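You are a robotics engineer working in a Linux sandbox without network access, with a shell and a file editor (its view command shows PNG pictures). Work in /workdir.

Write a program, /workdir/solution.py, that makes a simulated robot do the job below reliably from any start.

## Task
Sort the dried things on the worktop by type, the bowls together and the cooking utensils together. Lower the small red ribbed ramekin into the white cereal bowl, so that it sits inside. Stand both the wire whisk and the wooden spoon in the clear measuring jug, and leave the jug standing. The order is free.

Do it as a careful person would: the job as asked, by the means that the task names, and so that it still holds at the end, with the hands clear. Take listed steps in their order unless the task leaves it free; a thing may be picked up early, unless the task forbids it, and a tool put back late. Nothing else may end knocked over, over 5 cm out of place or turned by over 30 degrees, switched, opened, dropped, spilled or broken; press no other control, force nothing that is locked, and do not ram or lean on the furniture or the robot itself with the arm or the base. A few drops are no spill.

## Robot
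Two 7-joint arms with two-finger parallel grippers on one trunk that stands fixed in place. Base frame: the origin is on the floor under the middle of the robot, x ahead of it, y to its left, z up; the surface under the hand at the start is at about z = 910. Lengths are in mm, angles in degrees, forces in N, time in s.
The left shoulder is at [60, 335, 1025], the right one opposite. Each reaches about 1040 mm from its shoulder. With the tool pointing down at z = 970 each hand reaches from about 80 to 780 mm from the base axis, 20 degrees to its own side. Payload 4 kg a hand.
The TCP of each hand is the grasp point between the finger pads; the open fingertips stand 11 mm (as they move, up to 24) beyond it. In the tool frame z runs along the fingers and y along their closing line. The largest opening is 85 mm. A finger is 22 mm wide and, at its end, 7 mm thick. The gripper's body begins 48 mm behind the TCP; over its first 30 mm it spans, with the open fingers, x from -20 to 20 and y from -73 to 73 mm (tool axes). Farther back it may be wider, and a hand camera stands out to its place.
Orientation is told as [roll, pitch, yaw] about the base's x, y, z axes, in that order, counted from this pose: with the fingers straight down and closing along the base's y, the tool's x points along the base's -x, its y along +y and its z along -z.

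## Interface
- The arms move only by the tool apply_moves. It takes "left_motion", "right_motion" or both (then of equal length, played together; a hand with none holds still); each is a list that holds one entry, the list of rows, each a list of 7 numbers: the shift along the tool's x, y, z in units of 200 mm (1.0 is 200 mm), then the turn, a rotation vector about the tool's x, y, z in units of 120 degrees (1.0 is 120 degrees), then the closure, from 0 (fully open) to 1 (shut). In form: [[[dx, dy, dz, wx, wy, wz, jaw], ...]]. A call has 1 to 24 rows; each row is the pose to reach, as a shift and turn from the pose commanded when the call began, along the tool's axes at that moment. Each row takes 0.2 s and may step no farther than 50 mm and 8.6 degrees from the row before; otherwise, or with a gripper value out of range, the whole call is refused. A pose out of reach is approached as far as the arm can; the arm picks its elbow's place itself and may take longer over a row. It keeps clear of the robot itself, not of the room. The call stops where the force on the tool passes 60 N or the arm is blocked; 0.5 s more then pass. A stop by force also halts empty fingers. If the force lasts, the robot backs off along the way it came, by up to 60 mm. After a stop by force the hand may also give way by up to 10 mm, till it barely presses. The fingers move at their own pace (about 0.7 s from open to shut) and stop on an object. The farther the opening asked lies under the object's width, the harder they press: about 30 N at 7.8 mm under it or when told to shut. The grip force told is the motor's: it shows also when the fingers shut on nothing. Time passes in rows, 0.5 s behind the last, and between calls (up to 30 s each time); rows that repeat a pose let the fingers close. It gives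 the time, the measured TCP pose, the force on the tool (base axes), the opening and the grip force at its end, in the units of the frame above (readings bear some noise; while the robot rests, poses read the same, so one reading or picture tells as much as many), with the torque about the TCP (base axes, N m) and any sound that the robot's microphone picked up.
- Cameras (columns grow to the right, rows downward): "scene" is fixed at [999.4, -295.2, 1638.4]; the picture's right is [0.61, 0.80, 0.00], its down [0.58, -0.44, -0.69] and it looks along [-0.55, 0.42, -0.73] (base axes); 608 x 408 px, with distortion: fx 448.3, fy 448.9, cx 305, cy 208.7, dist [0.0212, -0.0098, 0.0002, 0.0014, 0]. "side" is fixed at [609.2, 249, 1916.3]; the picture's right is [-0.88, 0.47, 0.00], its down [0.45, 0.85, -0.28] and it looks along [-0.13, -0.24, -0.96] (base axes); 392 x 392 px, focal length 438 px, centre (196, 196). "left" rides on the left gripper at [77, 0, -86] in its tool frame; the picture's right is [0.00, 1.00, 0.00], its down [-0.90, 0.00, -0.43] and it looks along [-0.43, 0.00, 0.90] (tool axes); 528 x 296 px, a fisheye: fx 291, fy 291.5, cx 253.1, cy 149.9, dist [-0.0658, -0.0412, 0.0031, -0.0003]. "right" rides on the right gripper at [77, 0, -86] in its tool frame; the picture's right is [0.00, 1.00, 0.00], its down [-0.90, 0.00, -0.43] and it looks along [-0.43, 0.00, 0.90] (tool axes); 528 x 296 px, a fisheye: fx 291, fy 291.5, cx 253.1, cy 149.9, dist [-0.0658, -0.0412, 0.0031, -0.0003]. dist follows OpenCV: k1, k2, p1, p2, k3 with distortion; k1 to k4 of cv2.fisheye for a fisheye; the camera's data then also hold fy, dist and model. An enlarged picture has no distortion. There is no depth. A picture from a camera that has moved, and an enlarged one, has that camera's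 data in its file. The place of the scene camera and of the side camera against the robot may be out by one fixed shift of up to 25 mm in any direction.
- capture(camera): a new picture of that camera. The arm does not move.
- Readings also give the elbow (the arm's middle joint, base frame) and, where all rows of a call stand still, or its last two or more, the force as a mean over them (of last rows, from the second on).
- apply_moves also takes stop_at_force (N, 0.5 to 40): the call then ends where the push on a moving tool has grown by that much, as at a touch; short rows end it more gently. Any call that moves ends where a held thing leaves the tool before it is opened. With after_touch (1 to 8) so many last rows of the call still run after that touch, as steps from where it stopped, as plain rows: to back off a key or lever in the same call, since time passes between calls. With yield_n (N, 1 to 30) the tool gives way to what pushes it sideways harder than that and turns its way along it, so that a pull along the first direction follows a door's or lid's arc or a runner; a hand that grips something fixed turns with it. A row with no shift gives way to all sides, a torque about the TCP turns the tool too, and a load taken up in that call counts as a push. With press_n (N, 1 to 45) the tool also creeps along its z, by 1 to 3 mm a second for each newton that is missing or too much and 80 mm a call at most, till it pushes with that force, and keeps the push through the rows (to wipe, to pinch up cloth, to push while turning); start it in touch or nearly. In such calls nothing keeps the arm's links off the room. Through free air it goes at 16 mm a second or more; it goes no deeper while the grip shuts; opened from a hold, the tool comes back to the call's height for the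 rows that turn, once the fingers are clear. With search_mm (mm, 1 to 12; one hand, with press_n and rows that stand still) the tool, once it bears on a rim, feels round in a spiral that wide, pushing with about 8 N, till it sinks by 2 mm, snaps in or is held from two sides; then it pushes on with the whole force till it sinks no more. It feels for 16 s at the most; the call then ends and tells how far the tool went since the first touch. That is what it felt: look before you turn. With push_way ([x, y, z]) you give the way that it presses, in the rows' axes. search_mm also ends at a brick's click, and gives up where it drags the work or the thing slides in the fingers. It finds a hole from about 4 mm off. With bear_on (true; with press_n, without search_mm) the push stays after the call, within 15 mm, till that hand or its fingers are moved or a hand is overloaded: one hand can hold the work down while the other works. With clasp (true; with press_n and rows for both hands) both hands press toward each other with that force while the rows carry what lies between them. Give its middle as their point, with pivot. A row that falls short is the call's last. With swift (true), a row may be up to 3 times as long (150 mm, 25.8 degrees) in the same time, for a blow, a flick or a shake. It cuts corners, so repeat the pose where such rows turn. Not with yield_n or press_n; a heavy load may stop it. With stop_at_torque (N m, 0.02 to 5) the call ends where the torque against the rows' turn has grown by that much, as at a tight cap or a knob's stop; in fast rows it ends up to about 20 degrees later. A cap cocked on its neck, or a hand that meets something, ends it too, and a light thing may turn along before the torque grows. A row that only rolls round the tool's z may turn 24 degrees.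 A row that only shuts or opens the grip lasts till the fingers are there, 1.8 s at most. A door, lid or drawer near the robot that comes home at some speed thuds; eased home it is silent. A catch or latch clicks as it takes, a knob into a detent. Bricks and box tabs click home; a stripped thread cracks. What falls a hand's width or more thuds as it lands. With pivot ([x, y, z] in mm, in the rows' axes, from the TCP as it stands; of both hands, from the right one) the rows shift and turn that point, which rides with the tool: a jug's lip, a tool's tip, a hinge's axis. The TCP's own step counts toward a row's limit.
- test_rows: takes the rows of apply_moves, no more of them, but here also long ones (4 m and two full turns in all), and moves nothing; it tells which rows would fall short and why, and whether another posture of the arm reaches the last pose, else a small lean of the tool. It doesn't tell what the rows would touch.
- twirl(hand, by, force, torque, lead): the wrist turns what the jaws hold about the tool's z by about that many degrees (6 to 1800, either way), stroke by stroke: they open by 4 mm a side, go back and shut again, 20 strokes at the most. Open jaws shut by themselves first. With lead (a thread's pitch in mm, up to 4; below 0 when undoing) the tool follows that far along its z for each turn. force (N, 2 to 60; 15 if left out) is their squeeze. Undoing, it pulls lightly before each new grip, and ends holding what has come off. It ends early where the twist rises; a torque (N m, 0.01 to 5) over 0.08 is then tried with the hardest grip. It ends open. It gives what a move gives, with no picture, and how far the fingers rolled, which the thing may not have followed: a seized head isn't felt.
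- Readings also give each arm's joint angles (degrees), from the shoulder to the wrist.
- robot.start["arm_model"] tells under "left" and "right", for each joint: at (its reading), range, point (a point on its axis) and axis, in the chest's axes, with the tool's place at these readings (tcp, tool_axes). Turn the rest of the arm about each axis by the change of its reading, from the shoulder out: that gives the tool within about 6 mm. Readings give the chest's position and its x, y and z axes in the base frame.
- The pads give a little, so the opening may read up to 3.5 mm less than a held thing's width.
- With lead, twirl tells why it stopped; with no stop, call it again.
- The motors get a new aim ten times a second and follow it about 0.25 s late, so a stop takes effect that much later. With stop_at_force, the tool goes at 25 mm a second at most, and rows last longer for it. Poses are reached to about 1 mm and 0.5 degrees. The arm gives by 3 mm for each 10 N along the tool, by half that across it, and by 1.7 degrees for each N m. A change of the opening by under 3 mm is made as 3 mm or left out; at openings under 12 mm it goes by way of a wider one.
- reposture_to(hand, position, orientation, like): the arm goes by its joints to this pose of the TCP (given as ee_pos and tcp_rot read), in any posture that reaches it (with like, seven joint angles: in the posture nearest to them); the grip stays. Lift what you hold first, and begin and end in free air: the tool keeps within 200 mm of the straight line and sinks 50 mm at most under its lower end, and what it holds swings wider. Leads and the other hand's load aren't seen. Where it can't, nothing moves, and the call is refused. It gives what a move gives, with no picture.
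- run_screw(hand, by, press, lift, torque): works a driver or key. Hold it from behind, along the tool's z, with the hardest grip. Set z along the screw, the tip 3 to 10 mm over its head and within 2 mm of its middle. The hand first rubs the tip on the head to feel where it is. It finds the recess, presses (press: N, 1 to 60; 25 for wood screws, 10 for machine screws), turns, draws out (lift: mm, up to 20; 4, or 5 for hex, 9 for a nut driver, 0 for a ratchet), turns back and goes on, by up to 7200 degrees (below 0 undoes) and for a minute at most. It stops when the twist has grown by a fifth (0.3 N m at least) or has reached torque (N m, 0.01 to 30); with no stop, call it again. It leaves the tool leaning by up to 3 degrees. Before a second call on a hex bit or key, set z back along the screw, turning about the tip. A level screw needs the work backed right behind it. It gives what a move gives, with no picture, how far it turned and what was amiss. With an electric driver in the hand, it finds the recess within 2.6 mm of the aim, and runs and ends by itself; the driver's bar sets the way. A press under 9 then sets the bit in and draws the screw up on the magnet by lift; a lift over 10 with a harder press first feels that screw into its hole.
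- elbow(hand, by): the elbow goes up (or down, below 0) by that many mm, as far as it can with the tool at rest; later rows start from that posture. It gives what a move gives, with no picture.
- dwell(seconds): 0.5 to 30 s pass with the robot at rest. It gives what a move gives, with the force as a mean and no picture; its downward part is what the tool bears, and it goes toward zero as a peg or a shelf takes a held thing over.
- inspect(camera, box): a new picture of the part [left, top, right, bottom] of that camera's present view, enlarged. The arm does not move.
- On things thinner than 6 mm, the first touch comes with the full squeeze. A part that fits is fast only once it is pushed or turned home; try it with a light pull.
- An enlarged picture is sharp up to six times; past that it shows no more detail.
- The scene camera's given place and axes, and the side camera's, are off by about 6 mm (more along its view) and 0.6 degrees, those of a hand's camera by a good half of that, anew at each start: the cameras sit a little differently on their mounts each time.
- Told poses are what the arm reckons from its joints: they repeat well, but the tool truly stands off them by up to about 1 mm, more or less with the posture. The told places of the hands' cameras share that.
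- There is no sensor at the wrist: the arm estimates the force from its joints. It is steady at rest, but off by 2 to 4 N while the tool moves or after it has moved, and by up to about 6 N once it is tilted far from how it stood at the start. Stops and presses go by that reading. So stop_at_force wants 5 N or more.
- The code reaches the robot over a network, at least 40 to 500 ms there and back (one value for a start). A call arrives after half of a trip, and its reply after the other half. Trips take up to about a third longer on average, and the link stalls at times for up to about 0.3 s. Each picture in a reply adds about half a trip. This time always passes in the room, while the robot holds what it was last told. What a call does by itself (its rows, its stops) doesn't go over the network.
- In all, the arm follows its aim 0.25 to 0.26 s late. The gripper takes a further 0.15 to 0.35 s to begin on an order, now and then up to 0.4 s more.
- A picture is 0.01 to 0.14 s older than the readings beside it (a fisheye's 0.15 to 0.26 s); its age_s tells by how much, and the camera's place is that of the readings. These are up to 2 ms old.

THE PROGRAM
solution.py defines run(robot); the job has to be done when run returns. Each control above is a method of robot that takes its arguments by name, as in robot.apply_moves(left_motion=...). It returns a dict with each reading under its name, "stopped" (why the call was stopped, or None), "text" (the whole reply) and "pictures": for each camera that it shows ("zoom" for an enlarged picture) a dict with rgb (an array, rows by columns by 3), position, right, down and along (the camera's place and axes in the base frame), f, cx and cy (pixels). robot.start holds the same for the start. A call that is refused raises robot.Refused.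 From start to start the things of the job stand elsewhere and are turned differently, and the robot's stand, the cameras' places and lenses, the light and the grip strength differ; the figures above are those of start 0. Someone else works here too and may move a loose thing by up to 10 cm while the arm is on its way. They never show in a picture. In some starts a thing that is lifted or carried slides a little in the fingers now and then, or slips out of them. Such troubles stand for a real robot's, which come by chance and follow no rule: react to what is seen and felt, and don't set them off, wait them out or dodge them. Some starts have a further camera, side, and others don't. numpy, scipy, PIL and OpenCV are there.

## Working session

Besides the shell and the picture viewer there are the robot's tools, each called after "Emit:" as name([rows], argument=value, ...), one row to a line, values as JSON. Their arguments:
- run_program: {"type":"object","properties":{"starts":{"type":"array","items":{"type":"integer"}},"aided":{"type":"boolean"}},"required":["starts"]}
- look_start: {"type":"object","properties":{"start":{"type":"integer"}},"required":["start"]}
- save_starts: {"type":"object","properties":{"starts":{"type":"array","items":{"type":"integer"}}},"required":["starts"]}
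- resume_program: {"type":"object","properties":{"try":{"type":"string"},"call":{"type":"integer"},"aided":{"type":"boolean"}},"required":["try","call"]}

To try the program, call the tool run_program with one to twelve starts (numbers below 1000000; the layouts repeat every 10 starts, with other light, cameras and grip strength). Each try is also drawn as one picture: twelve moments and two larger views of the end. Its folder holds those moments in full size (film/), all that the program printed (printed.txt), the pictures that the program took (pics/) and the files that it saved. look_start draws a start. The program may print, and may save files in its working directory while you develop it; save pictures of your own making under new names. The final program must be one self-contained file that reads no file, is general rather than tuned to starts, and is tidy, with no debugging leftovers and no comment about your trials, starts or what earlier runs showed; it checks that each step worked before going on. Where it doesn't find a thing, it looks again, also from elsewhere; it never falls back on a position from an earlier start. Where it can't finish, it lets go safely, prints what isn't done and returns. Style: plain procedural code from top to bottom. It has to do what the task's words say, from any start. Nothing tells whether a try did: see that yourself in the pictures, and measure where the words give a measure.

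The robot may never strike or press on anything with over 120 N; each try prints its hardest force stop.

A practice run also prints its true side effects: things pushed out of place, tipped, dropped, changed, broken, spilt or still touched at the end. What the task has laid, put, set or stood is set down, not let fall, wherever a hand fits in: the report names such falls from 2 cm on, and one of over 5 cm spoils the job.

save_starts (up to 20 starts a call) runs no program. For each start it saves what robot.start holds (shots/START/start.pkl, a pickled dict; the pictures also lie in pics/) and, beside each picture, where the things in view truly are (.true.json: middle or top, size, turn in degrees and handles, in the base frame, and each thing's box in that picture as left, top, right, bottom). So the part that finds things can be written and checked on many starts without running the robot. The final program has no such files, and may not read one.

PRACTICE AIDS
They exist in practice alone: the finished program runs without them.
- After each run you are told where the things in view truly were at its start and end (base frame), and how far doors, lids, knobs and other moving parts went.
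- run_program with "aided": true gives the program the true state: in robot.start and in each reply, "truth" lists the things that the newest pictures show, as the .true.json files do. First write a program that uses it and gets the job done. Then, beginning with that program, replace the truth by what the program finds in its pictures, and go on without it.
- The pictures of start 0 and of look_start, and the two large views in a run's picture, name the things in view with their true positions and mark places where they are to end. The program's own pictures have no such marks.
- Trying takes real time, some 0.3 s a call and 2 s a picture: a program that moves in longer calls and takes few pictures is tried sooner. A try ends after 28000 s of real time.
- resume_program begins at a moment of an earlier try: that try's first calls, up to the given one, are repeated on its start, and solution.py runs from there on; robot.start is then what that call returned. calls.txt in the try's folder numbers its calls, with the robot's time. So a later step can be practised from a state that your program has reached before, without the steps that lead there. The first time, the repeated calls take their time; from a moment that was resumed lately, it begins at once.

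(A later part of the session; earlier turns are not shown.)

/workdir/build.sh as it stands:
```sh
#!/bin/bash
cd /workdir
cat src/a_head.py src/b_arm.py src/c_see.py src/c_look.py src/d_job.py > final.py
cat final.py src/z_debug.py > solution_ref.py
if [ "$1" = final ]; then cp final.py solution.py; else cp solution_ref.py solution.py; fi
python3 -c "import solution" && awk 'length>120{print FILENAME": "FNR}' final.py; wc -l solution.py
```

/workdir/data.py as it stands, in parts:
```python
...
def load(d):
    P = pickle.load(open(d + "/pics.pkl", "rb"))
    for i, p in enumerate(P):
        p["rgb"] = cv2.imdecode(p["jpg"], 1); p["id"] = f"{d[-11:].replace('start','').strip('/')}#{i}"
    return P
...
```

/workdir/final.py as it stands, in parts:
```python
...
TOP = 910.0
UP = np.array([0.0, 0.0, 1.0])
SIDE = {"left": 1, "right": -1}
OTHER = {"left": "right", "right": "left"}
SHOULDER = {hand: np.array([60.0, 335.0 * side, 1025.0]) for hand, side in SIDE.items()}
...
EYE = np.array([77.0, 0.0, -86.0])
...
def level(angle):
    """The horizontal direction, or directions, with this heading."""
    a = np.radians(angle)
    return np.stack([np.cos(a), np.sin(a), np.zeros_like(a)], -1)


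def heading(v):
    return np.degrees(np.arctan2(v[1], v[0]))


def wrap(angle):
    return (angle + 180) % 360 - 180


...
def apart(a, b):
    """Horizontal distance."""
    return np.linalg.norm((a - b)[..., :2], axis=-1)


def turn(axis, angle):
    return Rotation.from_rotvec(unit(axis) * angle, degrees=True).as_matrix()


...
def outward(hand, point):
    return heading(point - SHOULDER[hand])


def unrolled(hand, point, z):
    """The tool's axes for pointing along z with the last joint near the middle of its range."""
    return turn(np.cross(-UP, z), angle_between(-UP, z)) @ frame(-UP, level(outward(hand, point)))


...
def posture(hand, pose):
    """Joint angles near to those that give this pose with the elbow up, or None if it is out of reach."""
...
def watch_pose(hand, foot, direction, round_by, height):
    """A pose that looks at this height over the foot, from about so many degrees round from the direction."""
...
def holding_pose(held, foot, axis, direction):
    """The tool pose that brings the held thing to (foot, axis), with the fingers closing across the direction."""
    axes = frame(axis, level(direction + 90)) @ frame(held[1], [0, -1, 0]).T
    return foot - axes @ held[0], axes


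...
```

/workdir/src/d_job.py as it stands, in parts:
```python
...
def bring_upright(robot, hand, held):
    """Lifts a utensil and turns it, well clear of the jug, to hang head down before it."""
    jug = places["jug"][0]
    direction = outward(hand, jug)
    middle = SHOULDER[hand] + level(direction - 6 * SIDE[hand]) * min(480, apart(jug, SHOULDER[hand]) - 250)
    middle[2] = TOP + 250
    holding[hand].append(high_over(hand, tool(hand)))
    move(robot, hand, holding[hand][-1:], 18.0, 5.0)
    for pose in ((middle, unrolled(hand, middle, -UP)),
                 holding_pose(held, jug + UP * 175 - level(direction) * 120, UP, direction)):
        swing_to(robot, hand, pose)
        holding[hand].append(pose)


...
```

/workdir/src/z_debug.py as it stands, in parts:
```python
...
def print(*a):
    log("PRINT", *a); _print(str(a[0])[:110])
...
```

```bash
cd /workdir && cat > sweep.py <<'E'
import pickle, numpy as np
from final import *
S=pickle.load(open('shots/0/start.pkl','rb'))
M=S['arm_model']
def fk(hand,q):
    m=M[hand]; J=m['joints'] if 'joints' in m else None
    p=np.array(m['tcp'],float); A=np.array(m['tool_axes'],float).T
    for j,a in list(zip(J,q))[::-1]:
        R=turn(j['axis'],a-j['at']); c=np.array(j['point'],float)
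        p=c+R@(p-c); A=R@A
    return p+[0,0,1025],A
if __name__=='__main__':
    print({k:(v if k!='joints' else v[0]) for k,v in M['left'].items()})
    bad=0
    for x in range(650,981,40):
        row=[]
        for y in range(-300,101,50):
            jug=np.array([x,y,TOP]); hand=min(SIDE,key=lambda h:apart(jug,SHOULDER[h])); d=outward(hand,jug); s=''
            for h,rb,ht in ((OTHER[hand],110,255),(hand,180,230),(hand,145,230),(hand,215,230)):
                try:
                    p=watch_pose(h,jug,d,rb,ht); eye=p[0]+p[1]@EYE; mid=jug-level(d)*40
                    s+=f"{int(round(wrap(SIDE[h]*(heading(eye-mid)-d)-rb)/10)):+d}"+{400:'',330:"'",260:'"'}[int(round(apart(eye,mid)/10)*10)]
                except RuntimeError: s+='XX'
            held=(np.array([-200,0,10.]),np.array([1,0,0.]))
            middle = SHOULDER[hand] + level(d - 6 * SIDE[hand]) * min(480, apart(jug, SHOULDER[hand]) - 250); middle[2]=TOP+250
            ok=[posture(hand,p) is not None for p in ((middle,unrolled(hand,middle,-UP)),holding_pose(held,jug+UP*175-level(d)*120,UP,d),holding_pose(held,jug+UP*170+level(d)*15,UP,d),holding_pose(held,jug+level(d)*22,UP,d))]
            row.append((s+''.join('.' if o else 'N' for o in ok)).ljust(17))
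        print(x,''.join(row))
    print('bowl watcher')
    for x in range(540,961,60):
        row=[]
        for y in range(0,301,50):
            b=np.array([x,y,TOP]); d=outward('left',b)
            try:
                p=watch_pose('right',b,d,110,140); eye=p[0]+p[1]@EYE; mid=b-level(d)*40
                row.append(f"{int(round(wrap(-(heading(eye-mid)-d))))}/{int(apart(eye,mid))}".ljust(10))
            except RuntimeError: row.append('XX'.ljust(10))
        print(x,''.join(row))
    for jug in ([737,-44],[756,-149],[886,-33],[781,-187]):
        jug=np.array([*jug,TOP]);hand='right';d=outward(hand,jug)
        middle = SHOULDER[hand] + level(d - 6 * SIDE[hand]) * min(480, apart(jug, SHOULDER[hand]) - 250); middle[2]=TOP+250
        q0=np.array(posture(hand,(middle,unrolled(hand,middle,-UP))));q1=np.array(posture(hand,holding_pose(held,jug+UP*175-level(d)*120,UP,d)))
        print(q0.round(),q1.round())
        print([ (int(apart(t,jug)),int(t[2]-TOP),int(apart(e,jug)),int(e[2]-TOP)) for s in np.linspace(0,1,7) for p,A in [fk(hand,q0+(q1-q0)*s)] for t,e in [(p+A@held[0],p+A@[100,0,10])]])
E
python3 sweep.py
```

```text
{'at': [4.84, 6.33, -13.81, 77.28, 1.54, 96.49, 161.57], 'range': [[-175.0, 175.0], [-126.0, 126.0], [-175.0, 175.0], [2.0, 145.0], [-175.0, 175.0], [-117.0, 117.0], [-175.0, 175.0]], 'point': [[60.0, 330.0, -128.4], [60.5, 335.4, 0.0], [84.1, 339.8, 209.1], [105.2, 331.8, 418.4], [299.6, 260.4, 442.4], [399.4, 227.0, 454.5], [399.6, 226.8, 287.0]], 'axis': [[0.0, 0.0, -1.0], [0.0844, 0.9964, 0.0], [0.1098, -0.0093, 0.9939], [0.3183, 0.9476, -0.0263], [0.9427, -0.3135, 0.1144], [0.3155, 0.9489, 0.0004], [0.0014, 0.0, -1.0]], 'slides': [False, False, False, False, False, False, False], 'tcp': [399.8, 226.8, 145.0], 'tool_axes': [[-1.0, -0.0006, -0.0014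], [-0.0006, 1.0, 0.0], [0.0014, 0.0, -1.0]]}
650 +0+3+0+0....     +0+3+0+0....     +0+2+0+0....     +0+2+0+0....     -1+1+0+0....     -1+1+0+0....     -1+1+0+0....     -1+1+0+0....     -1+1+0+0....     
690 +0+1+0+0....     +0+1+0+0....     +0+1+0+0....     +0+1+0+0....     +0+1+0+0....     +0+1+0+0....     -1+1+0+0....     +0+1+0+0....     +0+1+0+0....     
730 +0+1+0+0....     +0+1+0+0....     +0+1+0+0....     +0+1+0+0....     +0+1+0+0....     +0+1+0+0....     +0+1+0+0....     +0+1+0+0....     +0+1+0+0....     
770 +0+1+0+0....     +0+1+0+0....     +0+1+0+0....     +0+1+0+0....     +0+1+0+0....     +0+0+0+0....     +0+0+0+0....     +0+0+0+0....     +0+1+0+0....     
810 +0+1+0+0....     +0+1+0+0....     +0+1+0+0....     +0+0+0+0....     +0+0+0+0....     +0+0+0+0....     +0+0+0+0....     +0+0+0+0....     +0+0+0+0....     
850 +0+0+0+0....     +0+0+0+0....     +0+0+0+0....     +0+0+0+0....     +0+0+0+0....     +0+0+0+0....     +0+0+0+0....     +0+0+0+0....     +0+0+0+0....     
890 +0+0+0+0....     +0+0+0+0....     +0+0+0+0....     +0+0+0+0....     +0+0+0+0....     +0+0+0+0....     +0+0+0+0....     +0+0+0+0....     +0+0+0+0....     
930 +0+0+0+0....     +0+0+0+0....     +0+0+0+0....     +0+0+0+0....     +0+0+0+0....     +0+0+0+0....     +0+0+0+0....     +0+0+0+0....     +0+0+0+0....     
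970 +0+0+0+0....     +0+0+0+0....     +0+0+0+0....     +0+0+0+0....     +0+0+0+0....     +0+0+0+0....     +0+0+0+0....     +0+0+0+0....     +0+0+0+0....     
bowl watcher
540 120/399   120/400   110/400   110/400   110/400   110/400   110/400   
600 120/400   110/400   110/400   110/400   110/400   110/400   110/399   
660 110/400   110/400   110/400   110/399   110/400   110/400   110/399   
720 110/400   110/399   110/400   110/400   110/400   110/400   110/399   
780 110/400   110/400   110/399   110/400   110/400   110/400   110/400   
840 110/399   110/400   110/400   110/400   110/400   110/400   110/400   
900 110/400   110/399   110/400   110/399   110/399   110/400   110/400   
960 110/400   110/400   110/399   110/400   110/399   110/400   110/399   
[ 29.  24.   0.  55.   0. 101.  -0.] [ 23.   3.   0. 117.   0. -30.   0.]Traceback (most recent call last):
  File "/workdir/sweep.py", line 44, in <module>
    print([ (int(apart(t,jug)),int(t[2]-TOP),int(apart(e,jug)),int(e[2]-TOP)) for s in np.linspace(0,1,7) for p,A in [fk(hand,q0+(q1-q0)*s)] for t,e in [(p+A@held[0],p+A@[100,0,10])]])
                                                                                                                      ~~^^^^^^^^^^^^^^^^^^^
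  File "/workdir/sweep.py", line 8, in fk
    for j,a in list(zip(J,q))[::-1]:
                    ~~~^^^^^
TypeError: 'NoneType' object is not iterable
```

```bash
cd /workdir && python3 - <<'E'
s=open('sweep.py').read()
s=s.replace("J=m['joints'] if 'joints' in m else None","J=[dict(at=a,point=p,axis=x) for a,p,x in zip(m['at'],m['point'],m['axis'])]")
open('sweep.py','w').write(s)
E
python3 sweep.py | tail -8
```

```text
[ 29.  24.   0.  55.   0. 101.  -0.] [ 23.   3.   0. 117.   0. -30.   0.]
[(458, 241, 171, 241), (387, 172, 114, 249), (313, 125, 74, 275), (243, 104, 51, 316), (183, 106, 44, 366), (140, 131, 64, 421), (119, 176, 119, 476)]
[ 21.  22.   0.  57.   0. 100.  -0.] [ 15.   1.   0. 119.   0. -31.   0.]
[(451, 241, 165, 241), (382, 172, 110, 249), (309, 126, 72, 276), (241, 104, 50, 316), (182, 107, 43, 367), (140, 132, 64, 421), (119, 176, 119, 476)]
[ 26.  24.   0.  55.   0. 101.   0.] [ 20.  21.   0.  93.   0. -25.   0.]
[(600, 241, 308, 241), (509, 169, 228, 246), (414, 121, 163, 271), (321, 99, 117, 311), (237, 102, 91, 362), (167, 129, 91, 419), (119, 176, 119, 476)]
[ 18.  24.   0.  55.   0. 101.   0.] [ 12.   3.   0. 117.   0. -30.   0.]
[(458, 241, 172, 241), (387, 172, 114, 249), (313, 126, 75, 276), (243, 104, 52, 316), (184, 106, 44, 366), (141, 131, 65, 421), (120, 176, 120, 476)]
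```

```bash
cd /workdir && sed -i 's/middle\[2\] = TOP + 250/middle[2] = TOP + 280/; s/jug + UP \* 175 - level(direction) \* 120/jug + UP * 190 - level(direction) * 140/' src/d_job.py && sed -i 's/TOP+250/TOP+280/g; s/UP\*175-level(d)\*120/UP*190-level(d)*140/g' sweep.py && ./build.sh && python3 sweep.py | grep -c N; python3 sweep.py | tail -8
```

```text
950 solution.py
0
[ 29.  25.   0.  47.   0. 108.  -0.] [ 23.  -0.   0. 118.   0. -27.   0.]
[(458, 271, 171, 271), (387, 202, 115, 280), (315, 155, 76, 305), (248, 131, 55, 343), (193, 131, 51, 390), (154, 151, 78, 441), (139, 191, 139, 491)]
[ 21.  24.   0.  50.   0. 107.  -0.] [ 15.  -3.   0. 120.   0. -27.   0.]
[(451, 271, 165, 271), (383, 202, 111, 280), (313, 155, 74, 305), (247, 132, 53, 344), (192, 131, 50, 391), (155, 152, 78, 442), (139, 191, 139, 491)]
[ 26.  25.   0.  47.   0. 108.   0.] [ 20.  18.   0.  95.   0. -23.   0.]
[(600, 271, 308, 271), (510, 197, 229, 275), (416, 147, 165, 297), (326, 123, 121, 335), (245, 123, 100, 383), (181, 147, 104, 437), (139, 191, 139, 491)]
[ 18.  25.   0.  47.   0. 108.   0.] [ 12.  -0.   0. 118.   0. -27.  -0.]
[(458, 271, 172, 271), (388, 202, 115, 280), (316, 155, 76, 305), (249, 131, 55, 343), (193, 131, 51, 390), (155, 152, 79, 441), (140, 191, 140, 491)]
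```

Emit:
run_program(starts=[17,13], aided=true)

```text
start 17: the program ran to its end; ended at 268 s after 85 calls; force stops 0; side effects: none; picture: runs/007_start17/film.png
truly, at the start (base frame, mm): ramekin middle [559.0, 114.0, 933.0], turned -6.0 degrees; cereal bowl middle [786.0, 83.0, 944.0], turned 89.0 degrees; whisk middle [430.0, -234.0, 937.0], turned 0.0 degrees; measuring jug top [792.0, -178.0, 914.0], turned -141.0 degrees; wooden spoon middle [573.0, -38.0, 918.0], turned -2.0 degrees; measuring jug middle [781.0, -187.0, 982.0], turned -141.0 degrees
truly, at the end (base frame, mm): ramekin middle [785.0, 82.0, 949.0], turned -6.0 degrees; cereal bowl middle [785.0, 82.0, 944.0], turned 89.0 degrees; whisk middle [756.0, -157.0, 1038.0], turned -50.0 degrees; measuring jug top [792.0, -179.0, 914.0], turned -140.0 degrees; wooden spoon middle [843.0, -174.0, 1060.0], turned -167.0 degrees; checked tea towel middle [599.0, 446.0, 911.0], its own corners [[264.0, 680.0, 911.0], [268.0, 217.0, 912.0], [930.0, 209.0, 911.0], [925.0, 671.0, 911.0]], 100% lying open
truly, parts that move: soap pump slides from 0 (shut) to 13 (open) mm: -0 at the start, -0 to -0 on the way, -0 at the end; top left unit drawer slides from 0 (shut) to 555 (open) mm: 0 at the start, 0 to 0 on the way, 0 at the end; spray bottle trigger turns from 0 (shut) to 20 (open) degrees: -0 at the start, -0 to -0 on the way, -0 at the end; food waste caddy lid turns from 0 (shut) to 108 (open) degrees: -0 at the start, -0 to -0 on the way, -0 at the end; tap spout turns from 0 (shut) to 60 (open) degrees: 0 at the start, 0 to 0 on the way, 0 at the end

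start 13: the program ran to its end; ended at 256 s after 88 calls; force stops 0; side effects: none; picture: runs/007_start13/film.png
truly, at the start (base frame, mm): ramekin middle [579.0, 174.0, 933.0], turned -47.0 degrees; cereal bowl middle [831.0, 196.0, 944.0], turned 161.0 degrees; whisk middle [447.0, -58.0, 937.0], turned -13.0 degrees; measuring jug top [762.0, -107.0, 914.0], turned 50.0 degrees; wooden spoon middle [386.0, 45.0, 918.0], turned -178.0 degrees; checked tea towel middle [599.0, 546.0, 911.0], its own corners [[264.0, 780.0, 911.0], [268.0, 317.0, 912.0], [930.0, 309.0, 911.0], [925.0, 771.0, 911.0]], 100% lying open
truly, at the end (base frame, mm): ramekin middle [828.0, 195.0, 949.0], turned -43.0 degrees; cereal bowl middle [830.0, 195.0, 944.0], turned 162.0 degrees; whisk middle [737.0, -84.0, 1040.0], turned -58.0 degrees; measuring jug top [762.0, -107.0, 914.0], turned 50.0 degrees; wooden spoon middle [807.0, -84.0, 1059.0], turned -161.0 degrees
truly, parts that move: soap pump slides from 0 (shut) to 13 (open) mm: -0 at the start, -0 to -0 on the way, -0 at the end; top left unit drawer slides from 0 (shut) to 555 (open) mm: 0 at the start, 0 to 0 on the way, 0 at the end; spray bottle trigger turns from 0 (shut) to 20 (open) degrees: -0 at the start, -0 to -0 on the way, -0 at the end; tap spout turns from 0 (shut) to 60 (open) degrees: 0 at the start, 0 to 0 on the way, 0 at the end
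```

```bash
cd /workdir && cut -c1-170 runs/007_start17/log.txt; grep -E "FIT|PRINT|REFUSED|real" runs/007_start13/log.txt | cut -c1-170
```

```text
   0.0 repos left t=9.1 [354.2, 127.0, 1282.8] [35, -13, -2, 82, 3, 81, -18] op 85.3 0.0  
   9.1 repos right t=18.7 [354.3, -126.9, 1282.9] [34, -13, -3, 82, 3, 81, -18] op 85.3 0.1  
  18.7 repos left t=22.4 [600.8, 131.3, 1279.6] [22, 8, 1, 70, 2, 59, -9] op 85.3 0.1  
  22.4 repos right t=24.8 [601.1, -131.1, 1279.7] [25, 8, 5, 70, 1, 59, -8] op 85.3 0.1  
  24.8 FIT 3 survey bowl 4 0.64/0.39 [784.0, 82.0, 910.0] [0.0, 0.0, 1.0] err [-2.0, -1.0, 0.0] 0.0
  24.8 FIT 3 survey jug 4 0.54/0.39 [792.0, -175.0, 910.0] [0.0, 0.0, 1.0] err [0.0, 3.0, 0.0] 0.0
  24.8 FIT 3 survey ramekin 4 0.53/0.27 [560.0, 112.0, 910.0] [0.0, 0.0, 1.0] err [1.0, -2.0, 0.0] 0.0
  24.8 FIT 3 survey spoon 4 0.76/0.49 [722.0, -42.0, 917.0] [-1.0, 0.03, 0.0] err [-0.0, 1.0, 1.0] 0.5
  24.8 FIT 3 survey whisk 4 0.55/0.44 [571.0, -237.0, 940.0] [-1.0, 0.03, -0.07] err [-3.0, -1.0, -0.0] 1.5
  24.8 repos right t=41.6 [339.5, -390.5, 1269.5] [-11, -20, 2, 86, 0, 87, 1] op 85.3 0.0  
  41.6 repos left t=43.6 [566.1, 155.2, 1160.6] [17, 9, 0, 83, -4, 58, 8] op 85.3 0.1  
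  43.6 apply left t=45.1 [566.1, 155.4, 1081.7] [16, 11, -1, 95, -5, 44, 10] op 85.3 0.1  
  45.1 FIT 4 look_again ramekin 1 0.75/0.21 [561.0, 114.0, 910.0] [0.0, 0.0, 1.0] err [2.0, 0.0, 0.0] 0.0
  45.1 apply left t=48.0 [567.5, 156.7, 1016.9] [15, 14, -2, 104, -7, 32, 12] op 40.3 0.1  
  48.0 FIT 5 look_again ramekin 1 0.60/0.24 [560.0, 114.0, 910.0] [0.0, 0.0, 1.0] err [1.0, 0.0, 0.0] 0.0
  48.0 apply left t=49.9 [565.1, 157.4, 1016.2] [16, 14, -1, 104, -6, 32, 11] op 40.3 0.1  
  49.9 apply left t=53.0 [566.1, 157.6, 960.9] [15, 19, -2, 110, -7, 22, 12] op 40.3 0.2  
  53.0 apply left t=54.9 [566.0, 157.5, 961.1] [14, 19, -3, 110, -7, 22, 14] op 8.1 25.0  
  54.9 apply left t=59.5 [787.5, 127.2, 1050.3] [15, 43, 2, 50, -4, 57, 6] op 7.5 25.5  
  59.5 repos right t=65.5 [531.5, -155.2, 1258.1] [54, -10, 55, 118, -89, 41, 99] op 85.3 0.1  
  65.5 FIT 6 held_place upright ramekin 1 0.67/0.33 [778.0, 86.0, 992.0] [0.01, -0.01, 1.0] err [-3.0, -2.0, -6.0] 0.7
  65.5 FIT 7 look_again bowl 1 0.56/0.44 [781.0, 79.0, 910.0] [0.0, 0.0, 1.0] err [-5.0, -4.0, 0.0] 0.0
  65.5 apply left t=68.4 [789.9, 121.3, 1058.9] [15, 43, 2, 48, -4, 59, 6] op 7.5 25.0  
  68.4 apply left t=73.0 [790.7, 121.0, 980.2] [15, 44, 1, 60, -4, 44, 7] op 7.5 24.7 stopped in row 9 (left hand): the force on the tool changed by as much as w 
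  73.0 apply left t=74.5 [789.6, 119.5, 980.4] [15, 45, 0, 60, -4, 45, 7] op 17.2 0.0  
  74.5 apply left t=76.7 [789.2, 120.0, 1078.7] [16, 43, 2, 45, -4, 61, 5] op 17.2 0.0  
  76.7 apply left t=78.6 [789.2, 119.9, 1079.1] [16, 43, 2, 45, -4, 61, 5] op 85.3 0.0  
  78.6 FIT 8 look_again ramekin 1 0.76/0.18 [786.0, 83.0, 925.0] [0.0, 0.0, 1.0] err [1.0, 1.0, -1.0] 0.0
  78.6 repos left t=83.3 [339.8, 389.6, 1270.2] [-10, -20, 2, 86, 0, 87, 0] op 85.3 0.0  
  83.3 repos right t=89.0 [542.2, -37.4, 1135.1] [31, 38, -1, 35, 1, 106, 147] op 85.3 0.0  
  89.0 apply right t=90.5 [542.7, -38.3, 1056.0] [30, 37, -2, 53, 1, 91, 147] op 85.3 0.1  
  90.5 FIT 9 look_again spoon 1 0.62/0.39 [730.0, -41.0, 917.0] [-1.0, 0.03, 0.0] err [8.0, 2.0, 1.0] 0.5
  90.5 apply right t=93.1 [550.2, -35.9, 990.7] [29, 39, -3, 61, 2, 80, 147] op 45.2 0.0  
  93.1 FIT 10 look_again spoon 1 0.55/0.38 [723.0, -41.0, 917.0] [-1.0, 0.03, 0.0] err [1.0, 2.0, 1.0] 0.5
  93.1 apply right t=95.2 [543.5, -37.4, 990.1] [30, 38, -3, 63, 2, 79, 146] op 45.2 0.1  
  95.2 apply right t=98.3 [543.9, -36.8, 935.1] [29, 40, -4, 70, 3, 70, 146] op 45.2 0.0  
  98.3 apply right t=100.3 [543.6, -36.7, 935.7] [29, 40, -4, 70, 3, 70, 146] op 12.0 24.5  
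 100.3 apply right t=103.6 [544.1, -36.8, 1134.3] [30, 39, -4, 34, 2, 107, 146] op 12.0 24.4  
 103.6 repos right t=112.1 [515.7, -184.2, 1190.0] [18, 25, 2, 48, -1, 107, 1] op 12.0 24.6  
 112.1 repos right t=120.1 [636.8, -208.9, 1280.1] [6, 2, -5, 120, 2, -30, -1] op 12.0 24.9  
 120.1 repos left t=128.0 [578.7, 75.6, 1275.0] [-40, 14, -50, 113, 66, -46, -57] op 85.3 0.0  
 128.0 FIT 11 held_place upright spoon 1 0.69/0.27 [656.0, -205.0, 1101.0] [0.01, 0.01, 1.0] err [3.0, -0.0, -1.0] 0.5
 128.0 FIT 12 look_again jug 1 0.63/0.30 [792.0, -184.0, 910.0] [0.0, 0.0, 1.0] err [0.0, -6.0, 0.0] 0.0
 128.0 apply right t=132.1 [786.1, -184.6, 1259.4] [11, 22, 0, 98, 2, -31, -2] op 12.0 24.9  
 132.1 FIT 13 held_place upright spoon 1 0.70/0.47 [805.0, -180.0, 1079.0] [-0.01, -0.0, 1.0] err [3.0, -2.0, -2.0] 1.5
 132.1 FIT 14 look_again jug 1 0.62/0.28 [793.0, -185.0, 910.0] [0.0, 0.0, 1.0] err [1.0, -7.0, 0.0] 0.0
 132.1 apply right t=136.4 [809.0, -182.3, 1135.7] [11, 33, 0, 101, 2, -41, -2] op 12.0 24.4  
 136.4 apply right t=139.6 [809.6, -181.1, 1092.9] [12, 38, 1, 103, 0, -48, -1] op 11.7 24.9 stopped in row 7 (right hand): the force on the tool changed by as much as  
 139.6 apply right t=141.1 [821.5, -178.8, 1095.4] [11, 36, 0, 99, 2, -37, -1] op 11.7 24.8  
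 141.1 apply right t=142.9 [821.3, -178.7, 1095.8] [11, 36, 0, 99, 2, -37, -1] op 48.4 0.2  
 142.9 apply right t=146.0 [714.3, -200.6, 1214.6] [10, 14, -1, 110, 2, -26, -2] op 48.4 0.0  
 146.0 apply right t=147.8 [714.4, -200.7, 1214.2] [10, 14, -1, 110, 2, -26, -2] op 85.3 0.1  
 147.8 repos left t=155.5 [339.7, 390.0, 1270.3] [-10, -20, 2, 86, 0, 87, 0] op 85.3 0.0  
 155.5 repos right t=159.9 [437.0, -201.7, 1270.2] [-8, -30, -36, 135, -64, -24, 42] op 85.3 0.0  
 159.9 repos right t=166.4 [531.1, -417.9, 1270.5] [-98, 29, -69, 103, -69, 63, 101] op 85.3 0.1  
 166.4 FIT 16 check_jug jug 2 0.63/0.31 [788.0, -181.0, 910.0] [0.0, 0.0, 1.0] err [-4.0, -3.0, 0.0] 0.0
 166.4 FIT 16 check_jug upright spoon 2 0.69/0.30 [807.0, -185.0, 915.0] [0.24, 0.07, 0.97] err [0.0, -7.0, 1.0] 2.0
 166.4 repos right t=174.4 [370.9, -232.1, 1135.8] [8, 2, -10, 88, 0, 90, 161] op 85.3 0.0  
 174.4 apply right t=176.0 [371.6, -232.1, 1055.2] [8, 4, -10, 101, 0, 75, 161] op 85.3 0.0  
 176.0 FIT 17 look_again whisk 1 0.57/0.32 [577.0, -231.0, 940.0] [-1.0, -0.03, -0.07] err [3.0, 5.0, -0.0] 1.5
 176.0 apply right t=178.9 [377.6, -236.1, 990.7] [8, 7, -10, 110, 2, 63, 163] op 45.2 0.2  
 178.9 FIT 18 look_again whisk 1 0.52/0.29 [574.0, -227.0, 940.0] [-1.0, -0.04, -0.07] err [1.0, 9.0, -0.0] 2.5
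 178.9 apply right t=181.2 [374.9, -235.8, 990.4] [7, 7, -10, 110, 1, 63, 165] op 45.2 0.1  
 181.2 apply right t=184.3 [374.7, -236.3, 935.8] [8, 11, -10, 116, 3, 52, 163] op 45.2 0.0  
 184.3 apply right t=186.6 [374.7, -235.8, 935.6] [8, 11, -10, 117, 3, 52, 163] op 20.0 24.8  
 186.6 apply right t=189.9 [376.0, -236.1, 1135.1] [6, 2, -11, 88, 1, 90, 166] op 20.0 24.7  
 189.9 repos right t=199.4 [516.8, -187.2, 1189.5] [17, 25, 0, 48, 0, 107, 1] op 20.0 24.9  
 199.4 repos right t=207.8 [641.0, -212.5, 1299.9] [8, 2, -2, 120, 3, -36, -2] op 20.0 24.8  
 207.8 repos left t=215.8 [576.6, 72.0, 1275.0] [-40, 14, -50, 112, 67, -46, -58] op 85.3 0.0  
 215.8 FIT 19 held_place upright whisk 1 0.50/0.36 [643.0, -211.0, 1102.0] [0.04, 0.01, 1.0] err [-7.0, 3.0, 0.0] 2.3
 215.8 FIT 20 look_again jug 1 0.61/0.45 [792.0, -184.0, 910.0] [0.0, 0.0, 1.0] err [0.0, -6.0, 0.0] 0.0
 215.8 apply right t=220.0 [773.4, -188.0, 1276.8] [12, 22, 1, 101, 2, -40, -2] op 20.0 25.5  
 220.0 FIT 21 held_place upright whisk 1 0.43/0.28 [788.0, -185.0, 1091.0] [-0.02, -0.0, 1.0] err [-4.0, 2.0, 11.0] 1.4
 220.0 FIT 22 look_again jug 1 0.61/0.44 [792.0, -184.0, 910.0] [0.0, 0.0, 1.0] err [0.0, -6.0, 0.0] 0.0
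 220.0 apply right t=224.6 [769.1, -188.6, 1140.0] [12, 35, 1, 111, 0, -62, -1] op 20.0 24.6  
 224.6 apply right t=227.2 [769.5, -189.0, 1111.9] [12, 39, 1, 112, 1, -67, -1] op 20.0 24.2 stopped in row 5 (right hand): the force on the tool changed by as much as  
 227.2 apply right t=230.1 [759.0, -138.2, 1100.3] [22, 40, 8, 112, -2, -68, 21] op 20.0 24.7  
 230.1 apply right t=231.9 [759.2, -138.6, 1101.1] [22, 40, 8, 112, -3, -68, 21] op 48.1 0.3  
 231.9 apply right t=235.0 [652.0, -162.7, 1204.6] [24, 17, 8, 127, -4, -59, 25] op 48.1 0.0  
 235.0 apply right t=236.9 [652.2, -162.8, 1205.0] [24, 17, 8, 127, -4, -59, 25] op 84.8 0.1  
 236.9 repos left t=244.8 [340.0, 390.0, 1270.3] [-10, -20, 2, 86, 0, 87, 0] op 85.3 0.1  
 244.8 repos right t=248.9 [436.1, -201.3, 1269.7] [-7, -30, -36, 136, -64, -25, 42] op 84.8 0.0  
 248.9 repos right t=256.0 [530.7, -417.7, 1270.8] [-99, 29, -70, 103, -69, 63, 102] op 84.8 0.0  
 256.0 FIT 24 check_jug jug 2 0.60/0.32 [788.0, -181.0, 910.0] [0.0, 0.0, 1.0] err [-4.0, -2.0, 0.0] 0.0
 256.0 FIT 24 check_jug upright spoon 2 0.64/0.30 [804.0, -184.0, 915.0] [0.24, 0.06, 0.97] err [-5.0, -2.0, 1.0] 1.3
 256.0 FIT 24 check_jug upright whisk 2 0.49/0.40 [802.0, -209.0, 915.0] [-0.3, 0.4, 0.87] err [18.0, 8.0, 4.0] 6.0
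 256.0 repos right t=268.0 [339.7, -390.3, 1270.0] [-11, -20, 2, 86, 0, 87, 2] op 84.8 0.1  
 268.0 real 578.6 cpu 25.8
  24.6 FIT 3 survey bowl 4 0.59/0.38 [826.0, 198.0, 910.0] [0.0, 0.0, 1.0] err [-5.0, 2.0, 0.0] 0.0
  24.6 FIT 3 survey jug 4 0.53/0.33 [757.0, -105.0, 910.0] [0.0, 0.0, 1.0] err [-5.0, 2.0, 0.0] 0.0
  24.6 FIT 3 survey ramekin 4 0.59/0.27 [572.0, 176.0, 910.0] [0.0, 0.0, 1.0] err [-7.0, 2.0, 0.0] 0.0
  24.6 FIT 3 survey spoon 4 0.72/0.44 [229.0, 38.0, 917.0] [1.0, 0.04, 0.0] err [-7.0, -2.0, 1.0] 0.3
  24.6 FIT 3 survey whisk 4 0.57/0.49 [579.0, -89.0, 940.0] [-0.98, 0.21, -0.07] err [-7.0, 3.0, -0.0] 1.0
  41.6 FIT 4 look_again ramekin 1 0.54/0.23 [574.0, 175.0, 910.0] [0.0, 0.0, 1.0] err [-5.0, 1.0, 0.0] 0.0
  44.1 FIT 5 look_again ramekin 1 0.50/0.25 [580.0, 170.0, 910.0] [0.0, 0.0, 1.0] err [1.0, -4.0, 0.0] 0.0
  60.5 FIT 6 held_place upright ramekin 1 0.66/0.34 [816.0, 201.0, 992.0] [0.01, -0.0, 1.0] err [-4.0, -1.0, -7.0] 0.9
  60.5 FIT 7 look_again bowl 1 0.56/0.48 [824.0, 192.0, 910.0] [0.0, 0.0, 1.0] err [-6.0, -4.0, 0.0] 0.0
  72.8 FIT 8 look_again ramekin 1 0.57/0.21 [823.0, 198.0, 925.0] [0.0, 0.0, 1.0] err [-5.0, 3.0, -1.0] 0.0
  86.7 FIT 9 look_again spoon 1 0.68/0.39 [226.0, 40.0, 917.0] [1.0, 0.04, 0.0] err [-10.0, 0.0, 1.0] 0.3
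  89.0 FIT 10 look_again spoon 1 0.55/0.37 [225.0, 39.0, 917.0] [1.0, 0.04, 0.0] err [-11.0, -1.0, 1.0] 0.3
 120.5 FIT 11 held_place upright spoon 1 0.71/0.28 [617.0, -151.0, 1117.0] [0.03, 0.01, 1.0] err [-1.0, 1.0, 6.0] 0.7
 120.5 FIT 12 look_again jug 1 0.58/0.30 [758.0, -102.0, 910.0] [0.0, 0.0, 1.0] err [-4.0, 5.0, 0.0] 0.0
 124.2 FIT 13 held_place upright spoon 1 0.72/0.48 [777.0, -97.0, 1076.0] [-0.0, 0.0, 1.0] err [2.0, -3.0, 2.0] 1.0
 124.2 FIT 14 look_again jug 1 0.57/0.30 [758.0, -102.0, 910.0] [0.0, 0.0, 1.0] err [-4.0, 5.0, 0.0] 0.0
 158.1 FIT 16 check_jug jug 2 0.62/0.31 [757.0, -110.0, 910.0] [0.0, 0.0, 1.0] err [-5.0, -2.0, 0.0] 0.0
 158.1 FIT 16 check_jug upright spoon 2 0.70/0.32 [769.0, -100.0, 915.0] [0.25, 0.11, 0.96] err [-3.0, -3.0, 0.0] 1.7
 167.7 FIT 17 look_again whisk 1 0.56/0.37 [518.0, -215.0, 940.0] [-0.85, 0.53, -0.07] err [-2.0, -14.0, -14.0] 4.6
 167.7 FIT 18 look_again whisk 1 0.58/0.39 [516.0, -214.0, 940.0] [-0.84, 0.54, -0.07] err [-4.0, -13.0, -14.0] 4.9
 171.6 FIT 19 look_again whisk 1 0.59/0.32 [517.0, -214.0, 940.0] [-0.85, 0.52, -0.07] err [-3.0, -13.0, -14.0] 4.3
 174.1 FIT 20 look_again whisk 1 0.53/0.31 [517.0, -215.0, 940.0] [-0.85, 0.53, -0.07] err [-3.0, -14.0, -14.0] 4.6
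 206.9 FIT 21 held_place upright whisk 1 0.48/0.39 [615.0, -156.0, 1102.0] [0.03, 0.01, 1.0] err [-18.0, 8.0, -2.0] 4.6
 206.9 FIT 22 look_again jug 1 0.57/0.34 [758.0, -103.0, 910.0] [0.0, 0.0, 1.0] err [-4.0, 4.0, 0.0] 0.0
 210.8 FIT 23 held_place upright whisk 1 0.48/0.32 [755.0, -103.0, 1091.0] [-0.01, -0.0, 1.0] err [-10.0, 12.0, 8.0] 4.4
 210.8 FIT 24 look_again jug 1 0.57/0.32 [758.0, -103.0, 910.0] [0.0, 0.0, 1.0] err [-4.0, 4.0, 0.0] 0.0
 245.3 FIT 26 check_jug jug 2 0.62/0.32 [757.0, -109.0, 910.0] [0.0, 0.0, 1.0] err [-5.0, -2.0, 0.0] 0.0
 245.3 FIT 26 check_jug upright spoon 2 0.64/0.36 [767.0, -102.0, 915.0] [0.25, 0.12, 0.96] err [-5.0, -5.0, 0.0] 2.3
 245.3 FIT 26 check_jug upright whisk 2 0.59/0.32 [762.0, -154.0, 915.0] [-0.19, 0.51, 0.84] err [3.0, 4.0, -5.0] 1.6
 255.8 real 595.3 cpu 23.9
```

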